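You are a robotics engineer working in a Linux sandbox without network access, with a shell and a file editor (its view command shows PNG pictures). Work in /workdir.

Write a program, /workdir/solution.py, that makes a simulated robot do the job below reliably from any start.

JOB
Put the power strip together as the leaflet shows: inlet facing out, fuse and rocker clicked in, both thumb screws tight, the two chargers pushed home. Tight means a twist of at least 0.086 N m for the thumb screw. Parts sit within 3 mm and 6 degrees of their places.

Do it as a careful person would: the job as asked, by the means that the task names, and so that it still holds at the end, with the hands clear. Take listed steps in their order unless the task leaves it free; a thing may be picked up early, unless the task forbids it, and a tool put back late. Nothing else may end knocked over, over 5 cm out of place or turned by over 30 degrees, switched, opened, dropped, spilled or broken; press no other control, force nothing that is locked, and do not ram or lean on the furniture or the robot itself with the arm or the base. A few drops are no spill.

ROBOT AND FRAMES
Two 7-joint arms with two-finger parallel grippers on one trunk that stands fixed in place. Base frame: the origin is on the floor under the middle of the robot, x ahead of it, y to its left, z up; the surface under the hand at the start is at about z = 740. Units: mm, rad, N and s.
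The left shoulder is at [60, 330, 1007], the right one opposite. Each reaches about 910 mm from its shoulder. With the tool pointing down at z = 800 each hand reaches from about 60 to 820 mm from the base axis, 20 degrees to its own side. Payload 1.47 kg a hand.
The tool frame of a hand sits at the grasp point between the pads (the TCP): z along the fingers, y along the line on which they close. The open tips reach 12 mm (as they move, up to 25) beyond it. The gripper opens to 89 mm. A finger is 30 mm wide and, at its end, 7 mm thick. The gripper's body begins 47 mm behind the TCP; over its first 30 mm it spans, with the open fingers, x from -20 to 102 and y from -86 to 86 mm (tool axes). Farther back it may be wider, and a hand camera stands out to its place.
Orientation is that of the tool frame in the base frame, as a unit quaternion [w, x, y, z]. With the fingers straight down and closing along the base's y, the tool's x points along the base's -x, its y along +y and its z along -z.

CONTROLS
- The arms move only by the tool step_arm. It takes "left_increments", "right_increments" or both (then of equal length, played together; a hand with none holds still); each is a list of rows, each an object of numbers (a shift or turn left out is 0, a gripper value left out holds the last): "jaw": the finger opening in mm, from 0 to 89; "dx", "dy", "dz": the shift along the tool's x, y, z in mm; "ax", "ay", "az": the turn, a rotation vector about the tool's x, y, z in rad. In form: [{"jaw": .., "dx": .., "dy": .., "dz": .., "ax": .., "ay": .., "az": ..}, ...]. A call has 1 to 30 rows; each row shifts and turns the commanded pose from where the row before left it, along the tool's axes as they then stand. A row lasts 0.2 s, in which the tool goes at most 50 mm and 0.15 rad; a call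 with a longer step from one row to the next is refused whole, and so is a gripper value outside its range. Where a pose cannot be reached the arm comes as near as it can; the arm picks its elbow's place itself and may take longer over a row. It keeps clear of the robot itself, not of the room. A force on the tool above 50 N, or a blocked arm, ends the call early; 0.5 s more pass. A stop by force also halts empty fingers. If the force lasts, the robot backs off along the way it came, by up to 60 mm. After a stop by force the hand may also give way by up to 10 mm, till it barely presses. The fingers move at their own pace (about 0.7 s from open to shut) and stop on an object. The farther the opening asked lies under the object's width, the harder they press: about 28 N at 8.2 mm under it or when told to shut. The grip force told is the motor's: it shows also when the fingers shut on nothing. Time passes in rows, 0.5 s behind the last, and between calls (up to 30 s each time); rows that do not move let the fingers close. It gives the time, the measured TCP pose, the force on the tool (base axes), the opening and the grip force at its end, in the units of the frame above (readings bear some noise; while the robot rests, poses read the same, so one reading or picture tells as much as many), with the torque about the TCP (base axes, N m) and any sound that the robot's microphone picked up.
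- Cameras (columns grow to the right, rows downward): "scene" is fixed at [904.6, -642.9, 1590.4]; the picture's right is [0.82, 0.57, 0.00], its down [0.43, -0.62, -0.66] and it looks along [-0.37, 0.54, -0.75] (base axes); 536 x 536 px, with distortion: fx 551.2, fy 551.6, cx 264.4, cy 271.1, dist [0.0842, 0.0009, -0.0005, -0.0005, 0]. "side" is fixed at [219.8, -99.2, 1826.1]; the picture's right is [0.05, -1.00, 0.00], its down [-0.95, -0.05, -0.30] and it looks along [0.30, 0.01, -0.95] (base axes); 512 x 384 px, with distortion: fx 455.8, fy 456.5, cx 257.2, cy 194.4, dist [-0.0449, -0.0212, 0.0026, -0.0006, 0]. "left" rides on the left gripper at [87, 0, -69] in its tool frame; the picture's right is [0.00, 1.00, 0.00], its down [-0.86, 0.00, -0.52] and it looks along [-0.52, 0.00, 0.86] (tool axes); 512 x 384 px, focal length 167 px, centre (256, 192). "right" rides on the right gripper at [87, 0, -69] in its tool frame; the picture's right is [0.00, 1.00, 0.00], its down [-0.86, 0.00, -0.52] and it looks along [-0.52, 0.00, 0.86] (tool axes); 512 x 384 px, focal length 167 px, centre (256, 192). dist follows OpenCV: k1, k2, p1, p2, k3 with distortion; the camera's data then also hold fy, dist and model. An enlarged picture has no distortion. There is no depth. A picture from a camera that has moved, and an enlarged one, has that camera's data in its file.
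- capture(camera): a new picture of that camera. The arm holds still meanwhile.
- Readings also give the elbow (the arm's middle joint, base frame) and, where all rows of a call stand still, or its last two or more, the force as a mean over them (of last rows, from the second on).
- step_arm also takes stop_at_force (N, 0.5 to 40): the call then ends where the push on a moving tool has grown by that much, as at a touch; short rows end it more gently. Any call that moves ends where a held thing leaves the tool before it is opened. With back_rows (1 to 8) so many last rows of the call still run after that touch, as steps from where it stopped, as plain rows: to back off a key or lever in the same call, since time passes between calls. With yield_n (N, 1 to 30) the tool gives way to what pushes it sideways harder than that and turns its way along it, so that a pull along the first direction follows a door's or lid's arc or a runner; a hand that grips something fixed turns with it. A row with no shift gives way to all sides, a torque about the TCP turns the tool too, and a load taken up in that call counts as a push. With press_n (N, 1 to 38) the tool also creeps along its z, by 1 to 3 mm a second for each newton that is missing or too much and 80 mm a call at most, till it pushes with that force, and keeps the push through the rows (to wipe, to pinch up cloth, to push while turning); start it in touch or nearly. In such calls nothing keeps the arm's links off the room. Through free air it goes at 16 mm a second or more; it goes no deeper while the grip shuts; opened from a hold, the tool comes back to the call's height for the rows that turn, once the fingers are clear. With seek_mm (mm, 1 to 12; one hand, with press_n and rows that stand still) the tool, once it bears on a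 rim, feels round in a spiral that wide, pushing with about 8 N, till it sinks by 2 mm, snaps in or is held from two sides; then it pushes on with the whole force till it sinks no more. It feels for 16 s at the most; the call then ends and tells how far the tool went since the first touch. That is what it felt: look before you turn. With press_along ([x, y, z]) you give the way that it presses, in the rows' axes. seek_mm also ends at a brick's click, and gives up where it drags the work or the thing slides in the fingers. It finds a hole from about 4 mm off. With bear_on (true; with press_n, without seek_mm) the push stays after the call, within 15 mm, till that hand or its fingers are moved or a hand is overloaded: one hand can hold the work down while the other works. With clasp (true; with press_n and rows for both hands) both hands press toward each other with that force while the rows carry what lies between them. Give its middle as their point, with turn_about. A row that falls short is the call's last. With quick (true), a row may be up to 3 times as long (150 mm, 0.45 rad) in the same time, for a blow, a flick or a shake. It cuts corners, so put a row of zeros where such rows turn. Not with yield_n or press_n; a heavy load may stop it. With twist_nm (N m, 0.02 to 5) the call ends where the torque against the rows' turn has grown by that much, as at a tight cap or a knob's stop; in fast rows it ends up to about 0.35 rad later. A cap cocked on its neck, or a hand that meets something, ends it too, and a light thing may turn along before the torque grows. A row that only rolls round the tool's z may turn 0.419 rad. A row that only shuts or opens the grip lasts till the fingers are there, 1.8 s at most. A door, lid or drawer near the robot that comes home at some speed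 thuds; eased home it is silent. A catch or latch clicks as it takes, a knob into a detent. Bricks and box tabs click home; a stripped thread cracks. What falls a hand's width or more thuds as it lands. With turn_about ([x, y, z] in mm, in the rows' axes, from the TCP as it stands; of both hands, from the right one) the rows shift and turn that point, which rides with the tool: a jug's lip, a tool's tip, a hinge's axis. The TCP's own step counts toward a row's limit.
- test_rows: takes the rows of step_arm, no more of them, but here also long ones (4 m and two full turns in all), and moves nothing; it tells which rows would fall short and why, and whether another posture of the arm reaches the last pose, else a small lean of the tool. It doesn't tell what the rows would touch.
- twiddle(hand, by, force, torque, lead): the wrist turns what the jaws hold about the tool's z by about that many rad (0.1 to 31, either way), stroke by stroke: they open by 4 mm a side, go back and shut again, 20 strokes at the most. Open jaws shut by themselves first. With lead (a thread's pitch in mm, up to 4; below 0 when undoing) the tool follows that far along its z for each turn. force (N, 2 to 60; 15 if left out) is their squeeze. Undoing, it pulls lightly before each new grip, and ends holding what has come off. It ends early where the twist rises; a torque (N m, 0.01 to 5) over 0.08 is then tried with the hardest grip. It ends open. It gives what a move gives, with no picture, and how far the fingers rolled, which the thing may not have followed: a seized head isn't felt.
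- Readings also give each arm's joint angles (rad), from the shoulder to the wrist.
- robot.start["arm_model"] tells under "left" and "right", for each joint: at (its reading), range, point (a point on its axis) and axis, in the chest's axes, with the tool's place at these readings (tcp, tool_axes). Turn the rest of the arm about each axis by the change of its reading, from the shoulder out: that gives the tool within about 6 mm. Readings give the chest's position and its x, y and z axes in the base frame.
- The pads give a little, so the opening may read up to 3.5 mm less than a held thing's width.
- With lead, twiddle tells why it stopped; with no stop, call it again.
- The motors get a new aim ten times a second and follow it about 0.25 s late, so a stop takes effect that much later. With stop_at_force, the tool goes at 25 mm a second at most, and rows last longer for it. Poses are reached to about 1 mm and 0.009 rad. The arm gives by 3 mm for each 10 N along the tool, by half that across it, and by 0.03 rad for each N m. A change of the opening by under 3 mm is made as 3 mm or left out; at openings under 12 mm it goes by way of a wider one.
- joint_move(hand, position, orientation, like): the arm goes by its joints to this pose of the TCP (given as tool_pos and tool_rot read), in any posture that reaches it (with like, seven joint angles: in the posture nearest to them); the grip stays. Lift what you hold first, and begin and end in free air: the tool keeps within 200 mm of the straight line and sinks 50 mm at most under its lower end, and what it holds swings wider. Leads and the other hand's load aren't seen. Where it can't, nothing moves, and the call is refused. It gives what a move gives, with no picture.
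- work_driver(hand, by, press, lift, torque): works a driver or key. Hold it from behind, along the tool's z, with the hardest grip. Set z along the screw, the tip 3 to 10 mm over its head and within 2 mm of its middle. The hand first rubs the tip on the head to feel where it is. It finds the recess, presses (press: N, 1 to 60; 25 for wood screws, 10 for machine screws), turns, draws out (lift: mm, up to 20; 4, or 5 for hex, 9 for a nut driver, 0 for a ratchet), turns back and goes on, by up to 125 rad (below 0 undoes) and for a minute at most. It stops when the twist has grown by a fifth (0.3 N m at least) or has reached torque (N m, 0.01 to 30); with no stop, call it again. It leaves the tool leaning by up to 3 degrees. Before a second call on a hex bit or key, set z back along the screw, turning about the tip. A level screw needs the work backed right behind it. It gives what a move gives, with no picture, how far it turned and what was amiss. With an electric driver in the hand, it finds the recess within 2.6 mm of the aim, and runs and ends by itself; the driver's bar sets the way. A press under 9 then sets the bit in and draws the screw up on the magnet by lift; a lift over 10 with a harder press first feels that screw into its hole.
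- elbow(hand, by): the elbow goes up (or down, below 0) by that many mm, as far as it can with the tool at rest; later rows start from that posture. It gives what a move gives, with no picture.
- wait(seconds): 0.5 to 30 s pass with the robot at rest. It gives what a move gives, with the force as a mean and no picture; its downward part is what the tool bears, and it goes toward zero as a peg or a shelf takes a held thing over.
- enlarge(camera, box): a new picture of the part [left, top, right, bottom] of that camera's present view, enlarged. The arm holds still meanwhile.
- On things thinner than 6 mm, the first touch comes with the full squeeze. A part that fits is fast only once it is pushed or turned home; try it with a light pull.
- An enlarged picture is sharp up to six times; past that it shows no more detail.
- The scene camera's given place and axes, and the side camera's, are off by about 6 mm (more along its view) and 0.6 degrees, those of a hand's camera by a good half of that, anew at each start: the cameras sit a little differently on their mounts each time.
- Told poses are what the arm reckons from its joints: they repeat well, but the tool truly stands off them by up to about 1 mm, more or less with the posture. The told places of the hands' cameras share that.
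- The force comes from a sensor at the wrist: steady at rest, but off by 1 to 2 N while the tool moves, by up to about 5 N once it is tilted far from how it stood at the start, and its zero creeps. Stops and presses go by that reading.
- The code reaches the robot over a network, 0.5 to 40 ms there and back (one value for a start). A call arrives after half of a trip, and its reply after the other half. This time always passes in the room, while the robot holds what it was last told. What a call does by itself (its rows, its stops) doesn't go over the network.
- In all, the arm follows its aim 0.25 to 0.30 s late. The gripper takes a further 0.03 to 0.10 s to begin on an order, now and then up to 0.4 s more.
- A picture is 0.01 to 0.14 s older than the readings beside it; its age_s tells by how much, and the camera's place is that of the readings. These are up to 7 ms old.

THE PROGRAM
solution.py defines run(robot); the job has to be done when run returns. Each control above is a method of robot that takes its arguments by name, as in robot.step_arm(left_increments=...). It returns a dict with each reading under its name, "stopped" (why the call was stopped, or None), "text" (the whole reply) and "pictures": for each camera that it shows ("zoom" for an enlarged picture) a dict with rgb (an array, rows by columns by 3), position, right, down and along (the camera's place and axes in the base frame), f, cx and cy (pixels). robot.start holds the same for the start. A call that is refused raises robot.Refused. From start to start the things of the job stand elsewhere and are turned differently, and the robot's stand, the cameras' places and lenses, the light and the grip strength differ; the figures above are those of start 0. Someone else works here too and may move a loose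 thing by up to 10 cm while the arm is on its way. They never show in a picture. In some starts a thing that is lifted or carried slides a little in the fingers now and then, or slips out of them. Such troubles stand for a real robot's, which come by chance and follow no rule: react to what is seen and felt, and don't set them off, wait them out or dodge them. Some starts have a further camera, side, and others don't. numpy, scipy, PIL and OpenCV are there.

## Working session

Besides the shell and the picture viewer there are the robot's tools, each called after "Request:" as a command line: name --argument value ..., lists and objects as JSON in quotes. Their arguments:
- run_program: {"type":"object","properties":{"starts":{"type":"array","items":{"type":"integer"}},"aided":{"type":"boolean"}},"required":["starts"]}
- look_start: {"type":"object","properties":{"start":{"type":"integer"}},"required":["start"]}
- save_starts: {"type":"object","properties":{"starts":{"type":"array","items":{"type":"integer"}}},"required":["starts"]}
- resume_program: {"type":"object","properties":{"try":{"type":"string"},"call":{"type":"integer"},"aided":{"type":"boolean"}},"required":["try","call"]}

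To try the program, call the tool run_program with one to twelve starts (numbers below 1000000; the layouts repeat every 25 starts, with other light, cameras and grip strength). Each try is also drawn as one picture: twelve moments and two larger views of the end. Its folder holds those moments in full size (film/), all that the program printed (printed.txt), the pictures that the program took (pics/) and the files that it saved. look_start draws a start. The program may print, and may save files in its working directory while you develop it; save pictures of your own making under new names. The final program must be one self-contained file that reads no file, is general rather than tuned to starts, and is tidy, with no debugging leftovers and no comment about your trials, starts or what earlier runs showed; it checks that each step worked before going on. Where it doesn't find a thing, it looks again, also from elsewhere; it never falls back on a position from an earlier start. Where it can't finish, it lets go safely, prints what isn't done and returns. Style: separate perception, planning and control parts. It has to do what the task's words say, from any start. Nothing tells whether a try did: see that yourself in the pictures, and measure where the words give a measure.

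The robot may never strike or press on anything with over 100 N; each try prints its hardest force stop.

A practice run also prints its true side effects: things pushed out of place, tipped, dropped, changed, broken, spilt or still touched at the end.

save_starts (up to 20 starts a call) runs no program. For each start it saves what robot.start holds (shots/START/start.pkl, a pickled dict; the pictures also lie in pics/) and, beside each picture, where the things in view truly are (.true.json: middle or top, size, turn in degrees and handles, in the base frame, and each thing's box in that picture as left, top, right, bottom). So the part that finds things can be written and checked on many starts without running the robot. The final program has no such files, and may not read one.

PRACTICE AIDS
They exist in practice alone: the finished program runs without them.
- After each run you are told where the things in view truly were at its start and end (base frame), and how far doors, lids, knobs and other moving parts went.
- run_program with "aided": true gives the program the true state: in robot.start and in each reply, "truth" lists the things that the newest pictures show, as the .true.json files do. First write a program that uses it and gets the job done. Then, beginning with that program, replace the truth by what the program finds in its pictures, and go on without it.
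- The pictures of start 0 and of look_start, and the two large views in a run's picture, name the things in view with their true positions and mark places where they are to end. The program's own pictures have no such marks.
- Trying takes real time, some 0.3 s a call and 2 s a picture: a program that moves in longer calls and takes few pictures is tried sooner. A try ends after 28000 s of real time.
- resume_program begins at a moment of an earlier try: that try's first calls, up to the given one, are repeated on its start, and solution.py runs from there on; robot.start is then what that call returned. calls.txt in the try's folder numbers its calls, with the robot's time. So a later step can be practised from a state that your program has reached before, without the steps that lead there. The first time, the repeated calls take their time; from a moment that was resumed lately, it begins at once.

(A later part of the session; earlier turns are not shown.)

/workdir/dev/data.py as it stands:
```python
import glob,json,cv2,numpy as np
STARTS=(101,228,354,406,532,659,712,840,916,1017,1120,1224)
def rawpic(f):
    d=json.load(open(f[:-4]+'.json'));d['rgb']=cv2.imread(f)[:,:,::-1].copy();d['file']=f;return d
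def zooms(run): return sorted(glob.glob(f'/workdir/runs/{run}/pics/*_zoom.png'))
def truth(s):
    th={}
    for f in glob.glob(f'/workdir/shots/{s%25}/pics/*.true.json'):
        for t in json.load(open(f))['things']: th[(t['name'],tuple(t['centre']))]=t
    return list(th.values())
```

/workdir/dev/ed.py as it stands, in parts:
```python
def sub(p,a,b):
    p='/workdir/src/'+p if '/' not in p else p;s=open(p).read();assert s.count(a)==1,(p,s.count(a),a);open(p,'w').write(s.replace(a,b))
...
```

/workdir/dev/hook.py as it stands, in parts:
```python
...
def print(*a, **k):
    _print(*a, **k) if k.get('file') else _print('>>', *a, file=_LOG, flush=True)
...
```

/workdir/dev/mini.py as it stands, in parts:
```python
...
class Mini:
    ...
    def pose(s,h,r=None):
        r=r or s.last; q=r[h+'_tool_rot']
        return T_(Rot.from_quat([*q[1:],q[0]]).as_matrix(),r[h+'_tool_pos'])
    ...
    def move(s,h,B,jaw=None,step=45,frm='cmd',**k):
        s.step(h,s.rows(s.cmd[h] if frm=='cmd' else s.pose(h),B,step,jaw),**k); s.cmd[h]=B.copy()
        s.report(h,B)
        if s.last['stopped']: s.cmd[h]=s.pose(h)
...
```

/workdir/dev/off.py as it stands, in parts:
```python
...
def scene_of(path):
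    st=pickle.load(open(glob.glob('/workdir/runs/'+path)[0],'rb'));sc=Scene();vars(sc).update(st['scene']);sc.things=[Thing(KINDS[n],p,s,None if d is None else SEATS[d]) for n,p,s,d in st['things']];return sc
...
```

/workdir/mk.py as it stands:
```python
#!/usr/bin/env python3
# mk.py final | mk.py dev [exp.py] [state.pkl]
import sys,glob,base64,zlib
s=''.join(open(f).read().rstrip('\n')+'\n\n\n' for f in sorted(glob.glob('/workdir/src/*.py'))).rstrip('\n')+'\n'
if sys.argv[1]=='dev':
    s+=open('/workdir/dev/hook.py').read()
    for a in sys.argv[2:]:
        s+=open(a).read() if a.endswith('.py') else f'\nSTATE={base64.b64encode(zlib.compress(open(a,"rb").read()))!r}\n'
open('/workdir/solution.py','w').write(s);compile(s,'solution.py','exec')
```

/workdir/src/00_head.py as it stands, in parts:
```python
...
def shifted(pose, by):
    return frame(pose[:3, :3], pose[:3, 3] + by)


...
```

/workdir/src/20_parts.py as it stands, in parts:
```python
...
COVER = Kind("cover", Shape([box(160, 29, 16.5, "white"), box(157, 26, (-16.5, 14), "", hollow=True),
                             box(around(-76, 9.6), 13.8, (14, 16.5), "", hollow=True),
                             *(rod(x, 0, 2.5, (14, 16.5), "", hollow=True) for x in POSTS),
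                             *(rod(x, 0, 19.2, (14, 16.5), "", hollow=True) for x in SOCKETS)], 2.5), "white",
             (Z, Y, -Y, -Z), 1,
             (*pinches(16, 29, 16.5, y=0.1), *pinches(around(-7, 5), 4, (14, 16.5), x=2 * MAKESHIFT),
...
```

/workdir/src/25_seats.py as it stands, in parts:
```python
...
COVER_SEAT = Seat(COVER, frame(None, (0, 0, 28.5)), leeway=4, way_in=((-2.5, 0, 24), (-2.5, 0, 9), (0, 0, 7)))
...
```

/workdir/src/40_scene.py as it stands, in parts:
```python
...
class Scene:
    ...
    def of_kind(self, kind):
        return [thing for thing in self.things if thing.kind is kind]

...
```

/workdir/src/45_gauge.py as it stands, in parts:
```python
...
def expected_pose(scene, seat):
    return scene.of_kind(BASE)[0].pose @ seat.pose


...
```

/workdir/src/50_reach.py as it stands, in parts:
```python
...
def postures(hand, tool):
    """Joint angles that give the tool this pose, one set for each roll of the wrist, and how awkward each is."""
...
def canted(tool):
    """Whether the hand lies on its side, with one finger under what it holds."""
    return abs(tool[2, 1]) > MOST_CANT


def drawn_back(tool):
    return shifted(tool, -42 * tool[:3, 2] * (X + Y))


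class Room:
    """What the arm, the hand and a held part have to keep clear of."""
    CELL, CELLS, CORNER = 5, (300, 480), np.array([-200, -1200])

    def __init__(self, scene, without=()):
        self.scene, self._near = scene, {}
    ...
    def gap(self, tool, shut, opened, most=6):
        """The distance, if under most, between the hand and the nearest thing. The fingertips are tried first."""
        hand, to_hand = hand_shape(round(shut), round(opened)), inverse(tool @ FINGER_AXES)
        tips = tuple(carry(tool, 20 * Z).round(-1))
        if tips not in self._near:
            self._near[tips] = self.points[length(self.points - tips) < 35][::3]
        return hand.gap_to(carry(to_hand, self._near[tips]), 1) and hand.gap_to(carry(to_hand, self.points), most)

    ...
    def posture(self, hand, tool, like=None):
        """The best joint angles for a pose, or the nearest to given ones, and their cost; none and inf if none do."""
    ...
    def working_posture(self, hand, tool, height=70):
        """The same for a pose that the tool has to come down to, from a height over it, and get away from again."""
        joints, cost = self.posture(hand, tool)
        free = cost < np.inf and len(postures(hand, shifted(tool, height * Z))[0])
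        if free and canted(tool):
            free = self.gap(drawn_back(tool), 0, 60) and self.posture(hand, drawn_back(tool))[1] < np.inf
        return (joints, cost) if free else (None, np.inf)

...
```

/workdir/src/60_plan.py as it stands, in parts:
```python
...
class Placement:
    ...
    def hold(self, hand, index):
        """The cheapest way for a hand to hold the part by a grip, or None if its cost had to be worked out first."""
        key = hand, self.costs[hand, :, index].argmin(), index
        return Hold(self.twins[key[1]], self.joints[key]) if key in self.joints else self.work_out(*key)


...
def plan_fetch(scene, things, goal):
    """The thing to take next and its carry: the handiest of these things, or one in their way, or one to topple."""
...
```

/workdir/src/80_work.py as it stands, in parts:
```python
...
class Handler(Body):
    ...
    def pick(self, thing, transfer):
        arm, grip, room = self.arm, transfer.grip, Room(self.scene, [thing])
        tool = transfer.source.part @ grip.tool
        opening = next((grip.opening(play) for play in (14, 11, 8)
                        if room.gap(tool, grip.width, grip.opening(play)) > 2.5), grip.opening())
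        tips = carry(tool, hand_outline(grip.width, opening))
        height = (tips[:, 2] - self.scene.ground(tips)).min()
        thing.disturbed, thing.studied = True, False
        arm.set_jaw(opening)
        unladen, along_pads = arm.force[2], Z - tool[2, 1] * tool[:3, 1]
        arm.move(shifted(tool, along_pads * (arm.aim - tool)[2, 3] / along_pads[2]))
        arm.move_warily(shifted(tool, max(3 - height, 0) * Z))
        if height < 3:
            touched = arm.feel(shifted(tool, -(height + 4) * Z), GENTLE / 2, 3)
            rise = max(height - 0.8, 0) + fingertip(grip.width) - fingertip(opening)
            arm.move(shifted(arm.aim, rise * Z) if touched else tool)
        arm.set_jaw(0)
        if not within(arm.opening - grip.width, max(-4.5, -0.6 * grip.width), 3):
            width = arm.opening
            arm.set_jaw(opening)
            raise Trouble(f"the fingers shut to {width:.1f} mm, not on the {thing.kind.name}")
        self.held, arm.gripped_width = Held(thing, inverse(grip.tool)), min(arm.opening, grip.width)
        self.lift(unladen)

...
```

```bash
cd /workdir && cat dev/off.py | head -60; ls runs/035_start1552/*.pkl; cat dev/ed.py
```

```text
# offline helpers: loads src/*, fake robot over the survey mosaics
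import glob,pickle,time,sys,os
for _f in sorted(glob.glob('/workdir/src/*.py')): exec(compile(open(_f).read(),_f,'exec'))
exec(open('/workdir/dev/data.py').read())
from types import SimpleNamespace as NS
np.set_printoptions(precision=2,suppress=True,linewidth=200);cv2.setNumThreads(1)
def mosaic(fs):
    r=[rawpic(f) for f in fs];d=dict(r[0]);im=np.zeros((1518,2024,3),'u1')
    for t in r:
        x,y=round(d['cx']-t['cx']),round(d['cy']-t['cy']);im[y:y+384,x:x+512]=t['rgb']
    d['rgb']=im;return d
def tool_of(raw): return frame(Rotation.from_matrix(np.array([raw["right"], raw["down"], raw["along"]]).T).as_matrix(),raw['position'])@inverse(CAMERA_IN_TOOL)
class Fake:
    def __init__(s,start):
        s.z=zooms(f'006_start{start}');s.cams={h:Camera(s,NS(hand=h,opening=88.8,pose=None)) for h in HANDS};s.n=0
    def calibrate(s):
        out=[]
        for h,i,w in(('right',68,33),('left',103,102)):
            c=s.cams[h];raw=rawpic(s.z[w]);c.arm.pose=tool_of(raw);c.learn_colours(c.picture_from(raw))
            raw=rawpic(s.z[i]);c.arm.pose=tool_of(raw);out.append(c.learn_place(c.picture_from(raw)))
        return out
    def at(s,k):
        i=17*k+(k>3);s.m=mosaic(s.z[i:i+16]);c=s.cams['right' if k<4 else 'left'];c.arm.pose=tool_of(s.m);return c
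    def enlarge(s,camera,box):
        s.n+=1;m=s.m;z=512/(box[2]-box[0]);d=dict(m,f=m['f']*z/6,cx=(256-box[0])*z,cy=(192-box[1])*z);k=6/z
        im=cv2.GaussianBlur(m['rgb'],(0,0),.35*k) if k>1.5 else m['rgb']
        d['rgb']=cv2.warpAffine(im,np.array([[k,0,m['cx']-.5-k*(d['cx']-.5)],[0,k,m['cy']-.5-k*(d['cy']-.5)]]),(512,384),flags=cv2.INTER_LINEAR|cv2.WARP_INVERSE_MAP,borderValue=(128,64,128))
        return {'pictures':{'zoom':d}}
def overlay(p,items,sc=1):
    im=cv2.resize(p.rgb[:,:,::-1],None,fx=sc,fy=sc,interpolation=cv2.INTER_CUBIC if sc>1 else cv2.INTER_AREA)
    for sh,T,*lab in items:
        P,uv,n,_=p.outline(sh,T,900)
        for u,nn in zip(uv,n): cv2.circle(im,tuple(np.round(((u+.5)*sc-.5)*8).astype(int)),6,(0,255,0) if p.edge_support(u[None],nn[None],1.6)>.5 else (0,0,255),-1,cv2.LINE_AA,3)
        if lab and len(uv): cv2.putText(im,lab[0],tuple(np.int32(np.clip(uv.min(0)*sc,12,999))),0,.45,(0,255,255),1,cv2.LINE_AA)
    return im
def tile(ims,cols,name='/workdir/v/a.png'):
    ims=list(ims)
    while len(ims)%cols: ims.append(np.zeros_like(ims[0]))
    cv2.imwrite(name,np.vstack([np.hstack(ims[i:i+cols]) for i in range(0,len(ims),cols)]))
KIND_OF={'copper earth bar':BAR,'brass contact rail':RAIL,'mains inlet':INLET,'switch block':SWITCH,'socket cup':CUP,'strip cover':COVER,'cartridge fuse':FUSE,'red rocker':ROCKER,'thumb screw':SCREW,'green charger':GREEN_CHARGER,'yellow charger':YELLOW_CHARGER}
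KINDS={k.name:k for k in [*COUNTS,LEAFLET]}
def fits_of(run):
    R=glob.glob(f'/workdir/runs/{run}*')[0];F=pickle.load(open(R+'/fits.pkl','rb'));js=[(f,json.load(open(f[:-4]+'.json'))) for f in sorted(glob.glob(R+'/pics/*_zoom.png'),key=lambda f:int(f.split('/')[-1][:-9]))]
    ns=[int(l.split()[0]) for l in open(R+'/calls.txt') if 'enlarge' in l][-len(js):];file=dict(zip(ns,[f for f,_ in js]))
    shift=ns[-1]-max(f['n'] for f in F) if not all(f['n'] in file for f in F) else 0
    for f in F: f['file']=file.get(f['n']+shift)
    return F
def pic_of(f):
    p=Picture(rawpic(f['file']),f['tool'],inverse(f['tool'])@f['cam'],f['balance']);o=round(f.get('opening',89))
    p.obstacles=[(hand_shape(o,o,False) if n=='hand' else KINDS[n].shape,T,g) for n,T,g in f.get('obstacles',[('hand',f['tool']@FINGER_AXES,.6)])];return p
def scene_of(path):
    st=pickle.load(open(glob.glob('/workdir/runs/'+path)[0],'rb'));sc=Scene();vars(sc).update(st['scene']);sc.things=[Thing(KINDS[n],p,s,None if d is None else SEATS[d]) for n,p,s,d in st['things']];return sc
def plan_view(sc,name='/workdir/v/a.png',extra=()):
    im=np.full((760,1300,3),60,'u1');px=lambda P:np.int32(np.c_[620-P[:,1],960-P[:,0]])
    col=dict(wood=(90,150,190),white=(230,230,230),copper=(40,90,220),yellow=(0,210,230),blue=(255,90,0),black=(0,0,0),grey=(150,140,140),red=(0,0,255),green=(0,200,0))
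    for t in sorted(sc.things,key=lambda t:t.loose):
        for u in px(t.points): cv2.circle(im,tuple(map(int,u)),1,col[t.kind.colour],-1)
    for P in extra:
        for u in px(P): cv2.circle(im,tuple(map(int,u)),1,(255,0,255),-1)
    a,b=px(np.array([sc.table_low,sc.table_high]));cv2.rectangle(im,tuple(map(int,a)),tuple(map(int,b)),(0,255,0),1)
runs/035_start1552/fits.pkl
runs/035_start1552/state_10.pkl
runs/035_start1552/state_10b.pkl
runs/035_start1552/state_10c.pkl
runs/035_start1552/state_10d.pkl
runs/035_start1552/state_10e.pkl
runs/035_start1552/state_10f.pkl
runs/035_start1552/state_10g.pkl
runs/035_start1552/state_10h.pkl
runs/035_start1552/state_10i.pkl
runs/035_start1552/state_10j.pkl
runs/035_start1552/state_4.pkl
runs/035_start1552/state_5.pkl
runs/035_start1552/state_6.pkl
runs/035_start1552/state_7.pkl
runs/035_start1552/state_8.pkl
runs/035_start1552/state_9.pkl
runs/035_start1552/state_end.pkl
runs/035_start1552/state_plan363.pkl
runs/035_start1552/state_plan389.pkl
runs/035_start1552/state_plan429.pkl
runs/035_start1552/state_plan784.pkl
runs/035_start1552/state_plan813.pkl
runs/035_start1552/state_plan876.pkl
def sub(p,a,b):
    p='/workdir/src/'+p if '/' not in p else p;s=open(p).read();assert s.count(a)==1,(p,s.count(a),a);open(p,'w').write(s.replace(a,b))
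def between(p,a,b,new):
    p='/workdir/src/'+p if '/' not in p else p;s=open(p).read();i=s.index(a);j=s.index(b,i+1) if b else len(s);open(p,'w').write(s[:i]+new+s[j:])
```

```bash
cd /workdir && cp -r src old/src_035 && cat > /tmp/e.py <<'EOF'
exec(open('/workdir/dev/ed.py').read())
sub('50_reach.py','''def drawn_back(tool):
    return shifted(tool, -42 * tool[:3, 2] * (X + Y))
''','''def drawn_back(tool):
    return shifted(tool, -42 * tool[:3, 2] * (X + Y))


def poised(tool, height):
    """Where the tool has to come down from, for its pads to pass along the faces that they are to hold."""
    along_pads = Z - tool[2, 1] * tool[:3, 1]
    return shifted(tool, height * (Z + along_pads * (X + Y) / max(along_pads[2], 0.5)))
''')
sub('50_reach.py','''        if free and canted(tool):
            free = self.gap(drawn_back(tool), 0, 60) and self.posture(hand, drawn_back(tool))[1] < np.inf
''','''        if free and abs(tool[2, 1]) > 0.15:
            free = len(postures(hand, poised(tool, height))[0])
        if free and canted(tool):
            free = self.gap(drawn_back(tool), 0, 60) and self.posture(hand, drawn_back(tool))[1] < np.inf
''')
sub('80_work.py','''        unladen, along_pads = arm.force[2], Z - tool[2, 1] * tool[:3, 1]
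        arm.move(shifted(tool, along_pads * (arm.aim - tool)[2, 3] / along_pads[2]))
''','''        unladen = arm.force[2]
        arm.move(poised(tool, (arm.aim - tool)[2, 3]))
''')
EOF
python3 /tmp/e.py && cat > /tmp/t.py <<'EOF'
exec(open('/workdir/dev/off.py').read())
for st in ('state_10f','state_10g'):
    sc=scene_of(f'035_start1552/{st}.pkl'); sc.setbacks=[]
    c=sc.of_kind(COVER); print(c[0].position, c[0].pose[:3,2])
    t=time.time(); th,tr=plan_fetch(sc,c,expected_pose(sc,COVER_SEAT))
    if tr:
        tool=tr.source.part@tr.grip.tool
        print(th.kind.name,tr.hand,tr.grip.width,tr.cost,tr.final,tool[:3,3],tool[:3,2],tool[:3,1],time.time()-t)
    else: print(None)
EOF
OMP_NUM_THREADS=1 python3 /tmp/t.py
```

```text
[658.46 -31.7  785.81] [0.62 0.   0.79]
cover right 10.0 18.100974321365356 False [676.37 -24.67 819.81] [ 0.12  0.   -0.99] [ 0. -1. -0.] 7.8622825145721436
[658.35 -32.23 786.06] [0.62 0.   0.79]
cover right 10.0 18.098857164382935 False [676.16 -25.17 820.1 ] [ 0.12 -0.   -0.99] [ 0. -1.  0.] 1.1813716888427734
```

```bash
cd /workdir && ./mk.py dev && (OMP_NUM_THREADS=1 timeout 550 python3 dev/mock.py 101 0.02 1 2>&1 | tail -5)
```

```text
101 63s 4 ['.0 mm, not on the socket cup', 'made out between the fingers'] ['The power strip is assembled.']
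```

Request:
run_program --starts '[1583,1585,1587,1588,1589,1590,1591,1592,1593,1594,1595,1596]'

```text
start 1583: the program ran to its end; ended at 1524 s after 884 calls; force stops 0; side effects: none; picture: runs/036_start1583/film.png
truly, at the start (base frame, mm): copper earth bar middle [711.0, 158.0, 754.0], turned 152.0 degrees; brass contact rail middle [505.0, 23.0, 750.0], turned -2.0 degrees; brass contact rail middle [462.0, 321.0, 750.0], turned -152.0 degrees; mains inlet middle [388.0, 67.0, 752.0], turned 96.0 degrees; switch block middle [393.0, -266.0, 759.0], turned -149.0 degrees; socket cup middle [713.0, -528.0, 758.0], turned -45.0 degrees; socket cup middle [432.0, -578.0, 758.0], turned -135.0 degrees; socket cup middle [511.0, -464.0, 758.0], turned -125.0 degrees; socket cup middle [595.0, -418.0, 758.0], turned 101.0 degrees; strip cover middle [635.0, -177.0, 756.0], turned -97.0 degrees; cartridge fuse middle [374.0, -171.0, 743.0], turned -105.0 degrees; red rocker middle [471.0, -193.0, 748.0], turned 90.0 degrees; thumb screw middle [717.0, -132.0, 749.0], turned 148.0 degrees; thumb screw middle [506.0, 189.0, 757.0], turned 135.0 degrees; green charger middle [426.0, -56.0, 758.0], turned -31.0 degrees; yellow charger middle [679.0, 38.0, 758.0], turned -61.0 degrees
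truly, at the end (base frame, mm): copper earth bar middle [535.0, -220.0, 762.0], turned 90.0 degrees; brass contact rail middle [544.0, -220.0, 763.0], turned -90.0 degrees; brass contact rail middle [525.0, -219.0, 763.0], turned -90.0 degrees; mains inlet middle [534.0, -36.0, 765.0], turned -90.0 degrees; switch block middle [534.0, -105.0, 772.0], turned 90.0 degrees; socket cup middle [534.0, -288.0, 771.0], turned -90.0 degrees; socket cup middle [534.0, -196.0, 771.0], turned -90.0 degrees; socket cup middle [534.0, -243.0, 771.0], turned 90.0 degrees; socket cup middle [534.0, -151.0, 771.0], turned 90.0 degrees; strip cover middle [534.0, -180.0, 775.0], turned -90.0 degrees; cartridge fuse middle [534.0, -76.0, 766.0], turned -90.0 degrees; red rocker middle [534.0, -105.0, 793.0], turned -91.0 degrees; thumb screw middle [535.0, -325.0, 792.0], turned -54.0 degrees; thumb screw middle [534.0, -54.0, 792.0], turned 63.0 degrees; green charger middle [534.0, -151.0, 792.0], turned -90.0 degrees; yellow charger middle [534.0, -243.0, 792.0], turned -90.0 degrees

start 1585: the program ran to its end; ended at 1221 s after 682 calls; force stops 0; side effects: none; picture: runs/036_start1585/film.png
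truly, at the start (base frame, mm): copper earth bar middle [511.0, 329.0, 757.0], turned -89.0 degrees; brass contact rail middle [730.0, 345.0, 750.0], turned -23.0 degrees; brass contact rail middle [613.0, 340.0, 758.0], turned -90.0 degrees; mains inlet middle [362.0, 18.0, 752.0], turned -17.0 degrees; switch block middle [462.0, 97.0, 759.0], turned -142.0 degrees; socket cup middle [516.0, -186.0, 758.0], turned 74.0 degrees; socket cup middle [415.0, -315.0, 758.0], turned -133.0 degrees; socket cup middle [710.0, -98.0, 758.0], turned -169.0 degrees; socket cup middle [495.0, -403.0, 758.0], turned 40.0 degrees; strip cover middle [624.0, -45.0, 756.0], turned 87.0 degrees; cartridge fuse middle [407.0, 93.0, 743.0], turned -74.0 degrees; red rocker middle [377.0, -124.0, 748.0], turned -50.0 degrees; thumb screw middle [461.0, 0.0, 749.0], turned -110.0 degrees; thumb screw middle [436.0, 200.0, 749.0], turned 69.0 degrees; green charger middle [356.0, 284.0, 758.0], turned -180.0 degrees; yellow charger middle [703.0, 172.0, 758.0], turned -113.0 degrees
truly, at the end (base frame, mm): copper earth bar middle [535.0, -19.0, 762.0], turned -90.0 degrees; brass contact rail middle [526.0, -19.0, 763.0], turned 90.0 degrees; brass contact rail middle [545.0, -19.0, 763.0], turned -90.0 degrees; mains inlet middle [535.0, 165.0, 765.0], turned -90.0 degrees; switch block middle [535.0, 96.0, 772.0], turned 90.0 degrees; socket cup middle [534.0, 50.0, 771.0], turned -90.0 degrees; socket cup middle [535.0, -42.0, 771.0], turned 90.0 degrees; socket cup middle [535.0, -88.0, 771.0], turned 90.0 degrees; socket cup middle [535.0, 4.0, 771.0], turned -90.0 degrees; strip cover middle [535.0, 20.0, 775.0], turned -90.0 degrees; cartridge fuse middle [535.0, 124.0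, 766.0], turned 90.0 degrees; red rocker middle [535.0, 96.0, 793.0], turned 91.0 degrees; thumb screw middle [535.0, -125.0, 792.0], turned -63.0 degrees; thumb screw middle [534.0, 146.0, 792.0], turned 77.0 degrees; green charger middle [534.0, 50.0, 792.0], turned -90.0 degrees; yellow charger middle [534.0, -42.0, 791.0], turned -90.0 degrees

start 1587: the program ran to its end; ended at 1165 s after 641 calls; force stops 0; side effects: none; picture: runs/036_start1587/film.png
truly, at the start (base frame, mm): copper earth bar middle [609.0, 280.0, 755.0], turned 91.0 degrees; brass contact rail middle [652.0, 192.0, 758.0], turned 85.0 degrees; brass contact rail middle [745.0, 232.0, 750.0], turned -65.0 degrees; mains inlet middle [486.0, 62.0, 752.0], turned 142.0 degrees; switch block middle [527.0, -38.0, 759.0], turned -30.0 degrees; socket cup middle [585.0, -465.0, 758.0], turned 138.0 degrees; socket cup middle [737.0, -485.0, 758.0], turned -89.0 degrees; socket cup middle [551.0, -249.0, 758.0], turned -12.0 degrees; socket cup middle [549.0, -333.0, 758.0], turned -14.0 degrees; strip cover middle [774.0, -268.0, 756.0], turned -74.0 degrees; cartridge fuse middle [476.0, -220.0, 743.0], turned -97.0 degrees; red rocker middle [571.0, -399.0, 748.0], turned -176.0 degrees; thumb screw middle [748.0, -9.0, 749.0], turned 143.0 degrees; thumb screw middle [572.0, -152.0, 749.0], turned -43.0 degrees; green charger middle [800.0, -53.0, 758.0], turned -149.0 degrees; yellow charger middle [483.0, -121.0, 758.0], turned -83.0 degrees
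truly, at the end (base frame, mm): copper earth bar middle [634.0, -218.0, 762.0], turned 90.0 degrees; brass contact rail middle [625.0, -218.0, 763.0], turned -90.0 degrees; brass contact rail middle [644.0, -218.0, 763.0], turned -90.0 degrees; mains inlet middle [635.0, -35.0, 765.0], turned -90.0 degrees; switch block middle [634.0, -103.0, 772.0], turned 90.0 degrees; socket cup middle [634.0, -195.0, 771.0], turned -90.0 degrees; socket cup middle [634.0, -287.0, 771.0], turned 90.0 degrees; socket cup middle [634.0, -242.0, 771.0], turned 90.0 degrees; socket cup middle [634.0, -150.0, 771.0], turned 90.0 degrees; strip cover middle [634.0, -179.0, 775.0], turned -90.0 degrees; cartridge fuse middle [635.0, -75.0, 766.0], turned -90.0 degrees; red rocker middle [634.0, -103.0, 793.0], turned 91.0 degrees; thumb screw middle [634.0, -53.0, 792.0], turned 139.0 degrees; thumb screw middle [635.0, -324.0, 792.0], turned -75.0 degrees; green charger middle [633.0, -150.0, 792.0], turned -90.0 degrees; yellow charger middle [633.0, -242.0, 792.0], turned -90.0 degrees

start 1588: the program ran to its end; ended at 1173 s after 652 calls; force stops 0; side effects: none; picture: runs/036_start1588/film.png
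truly, at the start (base frame, mm): copper earth bar middle [625.0, 290.0, 757.0], turned -90.0 degrees; brass contact rail middle [652.0, 329.0, 758.0], turned 87.0 degrees; brass contact rail middle [686.0, 164.0, 750.0], turned -178.0 degrees; mains inlet middle [483.0, 287.0, 752.0], turned -9.0 degrees; switch block middle [474.0, 351.0, 759.0], turned -48.0 degrees; socket cup middle [529.0, -89.0, 758.0], turned 89.0 degrees; socket cup middle [543.0, -395.0, 758.0], turned -175.0 degrees; socket cup middle [540.0, -268.0, 758.0], turned 108.0 degrees; socket cup middle [689.0, -298.0, 758.0], turned -85.0 degrees; strip cover middle [731.0, -84.0, 756.0], turned -90.0 degrees; cartridge fuse middle [520.0, -30.0, 753.0], turned -90.0 degrees; red rocker middle [520.0, 53.0, 748.0], turned -62.0 degrees; thumb screw middle [534.0, 410.0, 749.0], turned 49.0 degrees; thumb screw middle [776.0, 297.0, 749.0], turned -56.0 degrees; green charger middle [489.0, 126.0, 758.0], turned 70.0 degrees; yellow charger middle [606.0, 475.0, 758.0], turned -114.0 degrees
truly, at the end (base frame, mm): copper earth bar middle [635.0, -69.0, 762.0], turned 90.0 degrees; brass contact rail middle [625.0, -69.0, 763.0], turned 90.0 degrees; brass contact rail middle [644.0, -69.0, 763.0], turned -90.0 degrees; mains inlet middle [634.0, 115.0, 765.0], turned -90.0 degrees; switch block middle [634.0, 47.0, 772.0], turned 90.0 degrees; socket cup middle [634.0, -92.0, 771.0], turned -90.0 degrees; socket cup middle [635.0, -138.0, 771.0], turned 90.0 degrees; socket cup middle [635.0, 1.0, 771.0], turned -90.0 degrees; socket cup middle [635.0, -46.0, 771.0], turned 90.0 degrees; strip cover middle [635.0, -30.0, 775.0], turned -90.0 degrees; cartridge fuse middle [635.0, 74.0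, 766.0], turned -90.0 degrees; red rocker middle [634.0, 47.0, 793.0], turned 90.0 degrees; thumb screw middle [635.0, -175.0, 792.0], turned -100.0 degrees; thumb screw middle [634.0, 96.0, 792.0], turned 96.0 degrees; green charger middle [634.0, 1.0, 792.0], turned 90.0 degrees; yellow charger middle [634.0, -92.0, 791.0], turned 90.0 degrees

start 1589: the program ran to its end; ended at 1370 s after 712 calls; force stops 0; side effects: none; picture: runs/036_start1589/film.png
truly, at the start (base frame, mm): copper earth bar middle [524.0, 185.0, 757.0], turned -90.0 degrees; brass contact rail middle [367.0, 64.0, 750.0], turned -97.0 degrees; brass contact rail middle [611.0, 135.0, 758.0], turned 94.0 degrees; mains inlet middle [373.0, -285.0, 752.0], turned -14.0 degrees; switch block middle [470.0, -312.0, 759.0], turned 109.0 degrees; socket cup middle [432.0, -455.0, 758.0], turned 6.0 degrees; socket cup middle [559.0, -561.0, 758.0], turned -5.0 degrees; socket cup middle [449.0, -248.0, 758.0], turned -38.0 degrees; socket cup middle [501.0, -429.0, 758.0], turned -129.0 degrees; strip cover middle [640.0, -137.0, 756.0], turned -95.0 degrees; cartridge fuse middle [414.0, -53.0, 743.0], turned -84.0 degrees; red rocker middle [462.0, -83.0, 748.0], turned -144.0 degrees; thumb screw middle [529.0, 311.0, 749.0], turned -94.0 degrees; thumb screw middle [705.0, 55.0, 749.0], turned 120.0 degrees; green charger middle [429.0, 312.0, 758.0], turned 12.0 degrees; yellow charger middle [390.0, 225.0, 758.0], turned 94.0 degrees
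truly, at the end (base frame, mm): copper earth bar middle [534.0, -169.0, 762.0], turned 90.0 degrees; brass contact rail middle [544.0, -169.0, 763.0], turned 90.0 degrees; brass contact rail middle [525.0, -169.0, 763.0], turned -90.0 degrees; mains inlet middle [534.0, 15.0, 765.0], turned -90.0 degrees; switch block middle [534.0, -54.0, 772.0], turned -90.0 degrees; socket cup middle [534.0, -238.0, 771.0], turned -90.0 degrees; socket cup middle [534.0, -100.0, 771.0], turned -90.0 degrees; socket cup middle [534.0, -146.0, 771.0], turned 90.0 degrees; socket cup middle [535.0, -191.0, 771.0], turned 90.0 degrees; strip cover middle [534.0, -130.0, 775.0], turned -90.0 degrees; cartridge fuse middle [535.0, -26.0, 766.0], turned -90.0 degrees; red rocker middle [534.0, -54.0, 793.0], turned 90.0 degrees; thumb screw middle [535.0, -4.0, 792.0], turned 11.0 degrees; thumb screw middle [535.0, -275.0, 792.0], turned 151.0 degrees; green charger middle [534.0, -100.0, 792.0], turned 90.0 degrees; yellow charger middle [534.0, -191.0, 792.0], turned 90.0 degrees

start 1590: the program ran to its end; ended at 1281 s after 724 calls; force stops 0; side effects: none; picture: runs/036_start1590/film.png
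truly, at the start (base frame, mm): copper earth bar middle [675.0, 190.0, 757.0], turned -90.0 degrees; brass contact rail middle [719.0, 190.0, 758.0], turned -90.0 degrees; brass contact rail middle [759.0, 160.0, 758.0], turned -103.0 degrees; mains inlet middle [640.0, 355.0, 752.0], turned -67.0 degrees; switch block middle [591.0, -46.0, 759.0], turned 39.0 degrees; socket cup middle [835.0, -403.0, 758.0], turned -99.0 degrees; socket cup middle [571.0, -432.0, 758.0], turned 125.0 degrees; socket cup middle [671.0, -373.0, 758.0], turned -180.0 degrees; socket cup middle [592.0, -318.0, 758.0], turned -83.0 degrees; strip cover middle [841.0, -22.0, 756.0], turned 92.0 degrees; cartridge fuse middle [546.0, -96.0, 743.0], turned -80.0 degrees; red rocker middle [527.0, -180.0, 748.0], turned 156.0 degrees; thumb screw middle [657.0, 180.0, 757.0], turned 83.0 degrees; thumb screw middle [754.0, -44.0, 749.0], turned 21.0 degrees; green charger middle [627.0, 64.0, 763.0], turned -160.0 degrees; yellow charger middle [521.0, 171.0, 758.0], turned -106.0 degrees
truly, at the end (base frame, mm): copper earth bar middle [684.0, -170.0, 762.0], turned -90.0 degrees; brass contact rail middle [675.0, -170.0, 763.0], turned -90.0 degrees; brass contact rail middle [694.0, -170.0, 763.0], turned -90.0 degrees; mains inlet middle [684.0, 14.0, 765.0], turned -90.0 degrees; switch block middle [684.0, -55.0, 772.0], turned -90.0 degrees; socket cup middle [685.0, -239.0, 771.0], turned 90.0 degrees; socket cup middle [685.0, -147.0, 771.0], turned -90.0 degrees; socket cup middle [684.0, -101.0, 771.0], turned -90.0 degrees; socket cup middle [684.0, -192.0, 771.0], turned 90.0 degrees; strip cover middle [684.0, -130.0, 775.0], turned -90.0 degrees; cartridge fuse middle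 [685.0, -27.0, 766.0], turned -90.0 degrees; red rocker middle [684.0, -55.0, 793.0], turned 89.0 degrees; thumb screw middle [684.0, -276.0, 792.0], turned -121.0 degrees; thumb screw middle [684.0, -5.0, 792.0], turned -152.0 degrees; green charger middle [684.0, -101.0, 791.0], turned 90.0 degrees; yellow charger middle [684.0, -192.0, 791.0], turned -90.0 degrees

start 1591: the program ran to its end; ended at 1436 s after 857 calls; force stops 0; side effects: none; picture: runs/036_start1591/film.png
truly, at the start (base frame, mm): copper earth bar middle [701.0, 326.0, 743.0], turned 90.0 degrees; brass contact rail middle [619.0, 290.0, 758.0], turned -90.0 degrees; brass contact rail middle [615.0, 156.0, 750.0], turned -180.0 degrees; mains inlet middle [454.0, -207.0, 752.0], turned -143.0 degrees; switch block middle [435.0, 54.0, 759.0], turned -53.0 degrees; socket cup middle [554.0, -244.0, 758.0], turned 129.0 degrees; socket cup middle [615.0, -329.0, 758.0], turned -91.0 degrees; socket cup middle [504.0, -339.0, 758.0], turned 20.0 degrees; socket cup middle [493.0, -140.0, 758.0], turned 46.0 degrees; strip cover middle [700.0, -107.0, 756.0], turned -87.0 degrees; cartridge fuse middle [428.0, 10.0, 743.0], turned -110.0 degrees; red rocker middle [517.0, 101.0, 748.0], turned -65.0 degrees; thumb screw middle [767.0, 91.0, 749.0], turned -40.0 degrees; thumb screw middle [565.0, 272.0, 757.0], turned -11.0 degrees; green charger middle [548.0, 452.0, 758.0], turned -93.0 degrees; yellow charger middle [446.0, 388.0, 758.0], turned 148.0 degrees
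truly, at the end (base frame, mm): copper earth bar middle [585.0, -70.0, 762.0], turned -90.0 degrees; brass contact rail middle [594.0, -70.0, 763.0], turned -90.0 degrees; brass contact rail middle [576.0, -69.0, 763.0], turned -90.0 degrees; mains inlet middle [585.0, 114.0, 765.0], turned -90.0 degrees; switch block middle [585.0, 45.0, 772.0], turned 90.0 degrees; socket cup middle [585.0, -1.0, 771.0], turned -90.0 degrees; socket cup middle [585.0, -139.0, 771.0], turned -90.0 degrees; socket cup middle [585.0, -92.0, 771.0], turned 90.0 degrees; socket cup middle [585.0, -47.0, 771.0], turned 90.0 degrees; strip cover middle [585.0, -31.0, 775.0], turned -90.0 degrees; cartridge fuse middle [585.0, 74.0, 766.0], turned 90.0 degrees; red rocker middle [585.0, 45.0, 793.0], turned -91.0 degrees; thumb screw middle [585.0, 96.0, 792.0], turned 171.0 degrees; thumb screw middle [585.0, -175.0, 792.0], turned -54.0 degrees; green charger middle [584.0, -1.0, 791.0], turned 90.0 degrees; yellow charger middle [584.0, -92.0, 792.0], turned 90.0 degrees

start 1592: the program ran to its end; ended at 1064 s after 592 calls; force stops 0; side effects: none; picture: runs/036_start1592/film.png
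truly, at the start (base frame, mm): copper earth bar middle [577.0, 17.0, 749.0], turned 7.0 degrees; brass contact rail middle [569.0, 140.0, 758.0], turned -90.0 degrees; brass contact rail middle [492.0, 270.0, 756.0], turned -76.0 degrees; mains inlet middle [371.0, 95.0, 752.0], turned 70.0 degrees; switch block middle [461.0, -113.0, 759.0], turned -105.0 degrees; socket cup middle [411.0, -624.0, 758.0], turned 81.0 degrees; socket cup middle [415.0, -317.0, 758.0], turned 4.0 degrees; socket cup middle [556.0, -485.0, 758.0], turned 18.0 degrees; socket cup middle [470.0, -486.0, 758.0], turned -167.0 degrees; strip cover middle [634.0, -194.0, 756.0], turned -98.0 degrees; cartridge fuse middle [419.0, -162.0, 743.0], turned -93.0 degrees; red rocker middle [402.0, -57.0, 748.0], turned -106.0 degrees; thumb screw middle [601.0, 126.0, 757.0], turned -87.0 degrees; thumb screw middle [348.0, -196.0, 749.0], turned -33.0 degrees; green charger middle [688.0, 109.0, 758.0], turned -112.0 degrees; yellow charger middle [389.0, 242.0, 758.0], turned -55.0 degrees
truly, at the end (base frame, mm): copper earth bar middle [534.0, -219.0, 762.0], turned -90.0 degrees; brass contact rail middle [544.0, -219.0, 763.0], turned 90.0 degrees; brass contact rail middle [525.0, -219.0, 763.0], turned -90.0 degrees; mains inlet middle [534.0, -35.0, 765.0], turned -90.0 degrees; switch block middle [534.0, -104.0, 772.0], turned 90.0 degrees; socket cup middle [535.0, -150.0, 771.0], turned -90.0 degrees; socket cup middle [534.0, -288.0, 771.0], turned -90.0 degrees; socket cup middle [534.0, -195.0, 771.0], turned -90.0 degrees; socket cup middle [535.0, -242.0, 771.0], turned 90.0 degrees; strip cover middle [535.0, -179.0, 775.0], turned -90.0 degrees; cartridge fuse middle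 [535.0, -76.0, 766.0], turned 90.0 degrees; red rocker middle [534.0, -104.0, 793.0], turned 90.0 degrees; thumb screw middle [535.0, -325.0, 792.0], turned 134.0 degrees; thumb screw middle [534.0, -54.0, 792.0], turned -55.0 degrees; green charger middle [535.0, -150.0, 792.0], turned -90.0 degrees; yellow charger middle [534.0, -242.0, 792.0], turned -90.0 degrees

start 1593: the program ran to its end; ended at 1140 s after 636 calls; force stops 0; side effects: none; picture: runs/036_start1593/film.png
truly, at the start (base frame, mm): copper earth bar middle [510.0, 115.0, 749.0], turned -172.0 degrees; brass contact rail middle [619.0, 240.0, 758.0], turned -90.0 degrees; brass contact rail middle [736.0, 261.0, 755.0], turned -175.0 degrees; mains inlet middle [783.0, -33.0, 752.0], turned -170.0 degrees; switch block middle [443.0, -232.0, 759.0], turned -173.0 degrees; socket cup middle [784.0, -353.0, 758.0], turned 87.0 degrees; socket cup middle [508.0, -281.0, 758.0], turned 141.0 degrees; socket cup middle [550.0, -470.0, 758.0], turned 86.0 degrees; socket cup middle [457.0, -384.0, 758.0], turned 169.0 degrees; strip cover middle [698.0, -97.0, 756.0], turned -92.0 degrees; cartridge fuse middle [448.0, -151.0, 743.0], turned -95.0 degrees; red rocker middle [519.0, -55.0, 748.0], turned -65.0 degrees; thumb screw middle [442.0, 66.0, 749.0], turned 75.0 degrees; thumb screw middle [694.0, 326.0, 749.0], turned 98.0 degrees; green charger middle [575.0, 368.0, 758.0], turned 9.0 degrees; yellow charger middle [461.0, 199.0, 759.0], turned 137.0 degrees
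truly, at the end (base frame, mm): copper earth bar middle [585.0, -118.0, 762.0], turned 90.0 degrees; brass contact rail middle [594.0, -118.0, 763.0], turned 90.0 degrees; brass contact rail middle [575.0, -118.0, 763.0], turned 90.0 degrees; mains inlet middle [585.0, 65.0, 765.0], turned -90.0 degrees; switch block middle [585.0, -4.0, 772.0], turned 90.0 degrees; socket cup middle [584.0, -188.0, 771.0], turned -90.0 degrees; socket cup middle [585.0, -96.0, 771.0], turned -90.0 degrees; socket cup middle [584.0, -141.0, 771.0], turned -90.0 degrees; socket cup middle [585.0, -49.0, 771.0], turned -90.0 degrees; strip cover middle [585.0, -80.0, 775.0], turned -90.0 degrees; cartridge fuse middle [585.0, 25.0, 766.0], turned -90.0 degrees; red rocker middle [585.0, -4.0, 793.0], turned 90.0 degrees; thumb screw middle [585.0, 47.0, 792.0], turned 167.0 degrees; thumb screw middle [584.0, -224.0, 792.0], turned -60.0 degrees; green charger middle [584.0, -49.0, 792.0], turned 90.0 degrees; yellow charger middle [584.0, -141.0, 792.0], turned 90.0 degrees

start 1594: the program ran to its end; ended at 1213 s after 690 calls; force stops 0; side effects: none; picture: runs/036_start1594/film.png
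truly, at the start (base frame, mm): copper earth bar middle [710.0, 211.0, 749.0], turned 90.0 degrees; brass contact rail middle [644.0, 93.0, 758.0], turned 91.0 degrees; brass contact rail middle [775.0, 137.0, 750.0], turned -116.0 degrees; mains inlet middle [473.0, -51.0, 752.0], turned 102.0 degrees; switch block middle [664.0, -246.0, 759.0], turned 82.0 degrees; socket cup middle [616.0, -417.0, 758.0], turned -3.0 degrees; socket cup middle [629.0, -553.0, 758.0], turned -98.0 degrees; socket cup middle [791.0, -496.0, 758.0], turned -79.0 degrees; socket cup middle [685.0, -359.0, 758.0], turned -141.0 degrees; strip cover middle [740.0, -152.0, 756.0], turned -91.0 degrees; cartridge fuse middle [464.0, -208.0, 743.0], turned -104.0 degrees; red rocker middle [439.0, 63.0, 748.0], turned -127.0 degrees; thumb screw middle [653.0, -103.0, 749.0], turned 38.0 degrees; thumb screw middle [411.0, -47.0, 749.0], turned -36.0 degrees; green charger middle [433.0, 154.0, 758.0], turned 23.0 degrees; yellow charger middle [615.0, 310.0, 758.0], turned 87.0 degrees
truly, at the end (base frame, mm): copper earth bar middle [585.0, -169.0, 762.0], turned 90.0 degrees; brass contact rail middle [594.0, -169.0, 763.0], turned -90.0 degrees; brass contact rail middle [575.0, -169.0, 763.0], turned -90.0 degrees; mains inlet middle [584.0, 14.0, 765.0], turned -90.0 degrees; switch block middle [584.0, -54.0, 772.0], turned -90.0 degrees; socket cup middle [584.0, -100.0, 771.0], turned 90.0 degrees; socket cup middle [584.0, -146.0, 771.0], turned 90.0 degrees; socket cup middle [584.0, -238.0, 771.0], turned 90.0 degrees; socket cup middle [584.0, -192.0, 771.0], turned 90.0 degrees; strip cover middle [585.0, -130.0, 775.0], turned -90.0 degrees; cartridge fuse middle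 [585.0, -26.0, 766.0], turned -90.0 degrees; red rocker middle [584.0, -54.0, 793.0], turned 89.0 degrees; thumb screw middle [585.0, -275.0, 792.0], turned -107.0 degrees; thumb screw middle [584.0, -4.0, 792.0], turned -133.0 degrees; green charger middle [584.0, -100.0, 792.0], turned 90.0 degrees; yellow charger middle [584.0, -192.0, 791.0], turned 90.0 degrees

start 1595: the program ran to its end; ended at 1153 s after 667 calls; force stops 0; side effects: none; picture: runs/036_start1595/film.png
truly, at the start (base frame, mm): copper earth bar middle [575.0, 140.0, 757.0], turned -90.0 degrees; brass contact rail middle [619.0, 140.0, 758.0], turned -90.0 degrees; brass contact rail middle [759.0, 101.0, 750.0], turned 76.0 degrees; mains inlet middle [426.0, 248.0, 752.0], turned 114.0 degrees; switch block middle [433.0, 35.0, 759.0], turned 79.0 degrees; socket cup middle [767.0, -477.0, 758.0], turned 143.0 degrees; socket cup middle [545.0, -411.0, 758.0], turned -49.0 degrees; socket cup middle [659.0, -369.0, 758.0], turned 16.0 degrees; socket cup middle [450.0, -380.0, 758.0], turned -70.0 degrees; strip cover middle [738.0, -260.0, 756.0], turned -90.0 degrees; cartridge fuse middle [474.0, -80.0, 743.0], turned -113.0 degrees; red rocker middle [489.0, -284.0, 748.0], turned 21.0 degrees; thumb screw middle [418.0, -184.0, 749.0], turned 26.0 degrees; thumb screw middle [649.0, -247.0, 749.0], turned -125.0 degrees; green charger middle [660.0, 153.0, 766.0], turned -117.0 degrees; yellow charger middle [436.0, 168.0, 758.0], turned 96.0 degrees
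truly, at the end (base frame, mm): copper earth bar middle [585.0, -219.0, 762.0], turned 90.0 degrees; brass contact rail middle [594.0, -219.0, 763.0], turned 90.0 degrees; brass contact rail middle [575.0, -219.0, 763.0], turned 90.0 degrees; mains inlet middle [585.0, -36.0, 765.0], turned -90.0 degrees; switch block middle [584.0, -105.0, 772.0], turned -90.0 degrees; socket cup middle [584.0, -289.0, 771.0], turned 90.0 degrees; socket cup middle [585.0, -150.0, 771.0], turned 90.0 degrees; socket cup middle [584.0, -242.0, 771.0], turned -90.0 degrees; socket cup middle [585.0, -197.0, 771.0], turned 90.0 degrees; strip cover middle [584.0, -181.0, 775.0], turned -90.0 degrees; cartridge fuse middle [585.0, -76.0, 766.0], turned -90.0 degrees; red rocker middle [584.0, -105.0, 793.0], turned 90.0 degrees; thumb screw middle [585.0, -54.0, 792.0], turned 154.0 degrees; thumb screw middle [584.0, -325.0, 792.0], turned -85.0 degrees; green charger middle [585.0, -150.0, 791.0], turned 90.0 degrees; yellow charger middle [584.0, -242.0, 792.0], turned 90.0 degrees

start 1596: the program ran to its end; ended at 1232 s after 741 calls; force stops 0; side effects: none; picture: runs/036_start1596/film.png
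truly, at the start (base frame, mm): copper earth bar middle [625.0, 290.0, 757.0], turned -90.0 degrees; brass contact rail middle [692.0, 297.0, 758.0], turned -86.0 degrees; brass contact rail middle [654.0, 175.0, 750.0], turned 179.0 degrees; mains inlet middle [807.0, 53.0, 752.0], turned -178.0 degrees; switch block middle [491.0, 49.0, 759.0], turned 105.0 degrees; socket cup middle [585.0, -288.0, 758.0], turned -68.0 degrees; socket cup middle [544.0, -164.0, 758.0], turned 95.0 degrees; socket cup middle [694.0, -293.0, 758.0], turned -10.0 degrees; socket cup middle [537.0, -375.0, 758.0], turned -127.0 degrees; strip cover middle [733.0, -76.0, 756.0], turned -84.0 degrees; cartridge fuse middle [501.0, -82.0, 743.0], turned -111.0 degrees; red rocker middle [563.0, -75.0, 748.0], turned 65.0 degrees; thumb screw middle [500.0, 151.0, 749.0], turned -49.0 degrees; thumb screw middle [579.0, 432.0, 749.0], turned -172.0 degrees; green charger middle [826.0, 231.0, 758.0], turned -113.0 degrees; yellow charger middle [503.0, 404.0, 758.0], turned 53.0 degrees
truly, at the end (base frame, mm): copper earth bar middle [635.0, -70.0, 762.0], turned 90.0 degrees; brass contact rail middle [644.0, -70.0, 763.0], turned -90.0 degrees; brass contact rail middle [625.0, -70.0, 763.0], turned -90.0 degrees; mains inlet middle [634.0, 114.0, 765.0], turned -90.0 degrees; switch block middle [634.0, 45.0, 772.0], turned -90.0 degrees; socket cup middle [634.0, -47.0, 771.0], turned -90.0 degrees; socket cup middle [634.0, -93.0, 771.0], turned 90.0 degrees; socket cup middle [634.0, 0.0, 771.0], turned 90.0 degrees; socket cup middle [634.0, -139.0, 771.0], turned 90.0 degrees; strip cover middle [634.0, -31.0, 775.0], turned -90.0 degrees; cartridge fuse middle [634.0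, 73.0, 766.0], turned 90.0 degrees; red rocker middle [634.0, 45.0, 793.0], turned -90.0 degrees; thumb screw middle [634.0, 95.0, 792.0], turned 80.0 degrees; thumb screw middle [634.0, -176.0, 792.0], turned -176.0 degrees; green charger middle [633.0, 0.0, 791.0], turned 90.0 degrees; yellow charger middle [633.0, -93.0, 792.0], turned 90.0 degrees
```

```bash
cd /workdir && cp -r src old/src_036 && cat dev/sm.sh && dev/sm.sh 036 | cut -c1-200
```

```text
#!/bin/bash
# short summary of the logs of a run number
for d in /workdir/runs/$1*; do echo "## $(basename $d) $(grep '== state end' $d/log.txt)"; grep -n "^>>\|Error" $d/log.txt | cut -c1-${2:-130}; done
## 036_start1583 == state end call 883 cpu 237
476:>> socket cup: the fingers shut to 0.0 mm, not on the socket cup
659:>> rocker: the rocker doesn't go into its seat
990:>> The power strip is assembled.
## 036_start1585 == state end call 682 cpu 162
769:>> The power strip is assembled.
## 036_start1587 == state end call 639 cpu 178
398:>> cover: the part slipped from the fingers
722:>> The power strip is assembled.
## 036_start1588 == state end call 650 cpu 171
736:>> The power strip is assembled.
## 036_start1589 == state end call 709 cpu 191
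495:>> rocker: no free way was found for the arm
811:>> The power strip is assembled.
## 036_start1590 == state end call 724 cpu 214
798:>> The power strip is assembled.
## 036_start1591 == state end call 856 cpu 267
155:>> earth bar: the part slipped from the fingers
221:>> earth bar: the part slipped from the fingers
515:>> socket cup: the part slipped from the fingers
959:>> The power strip is assembled.
## 036_start1592 == state end call 590 cpu 150
674:>> The power strip is assembled.
## 036_start1593 == state end call 635 cpu 173
718:>> The power strip is assembled.
## 036_start1594 == state end call 689 cpu 179
422:>> socket cup: the part slipped from the fingers
778:>> The power strip is assembled.
## 036_start1595 == state end call 666 cpu 135
752:>> The power strip is assembled.
## 036_start1596 == state end call 740 cpu 181
207:>> fuse: the fingers shut to 0.0 mm, not on the fuse
840:>> The power strip is assembled.
```

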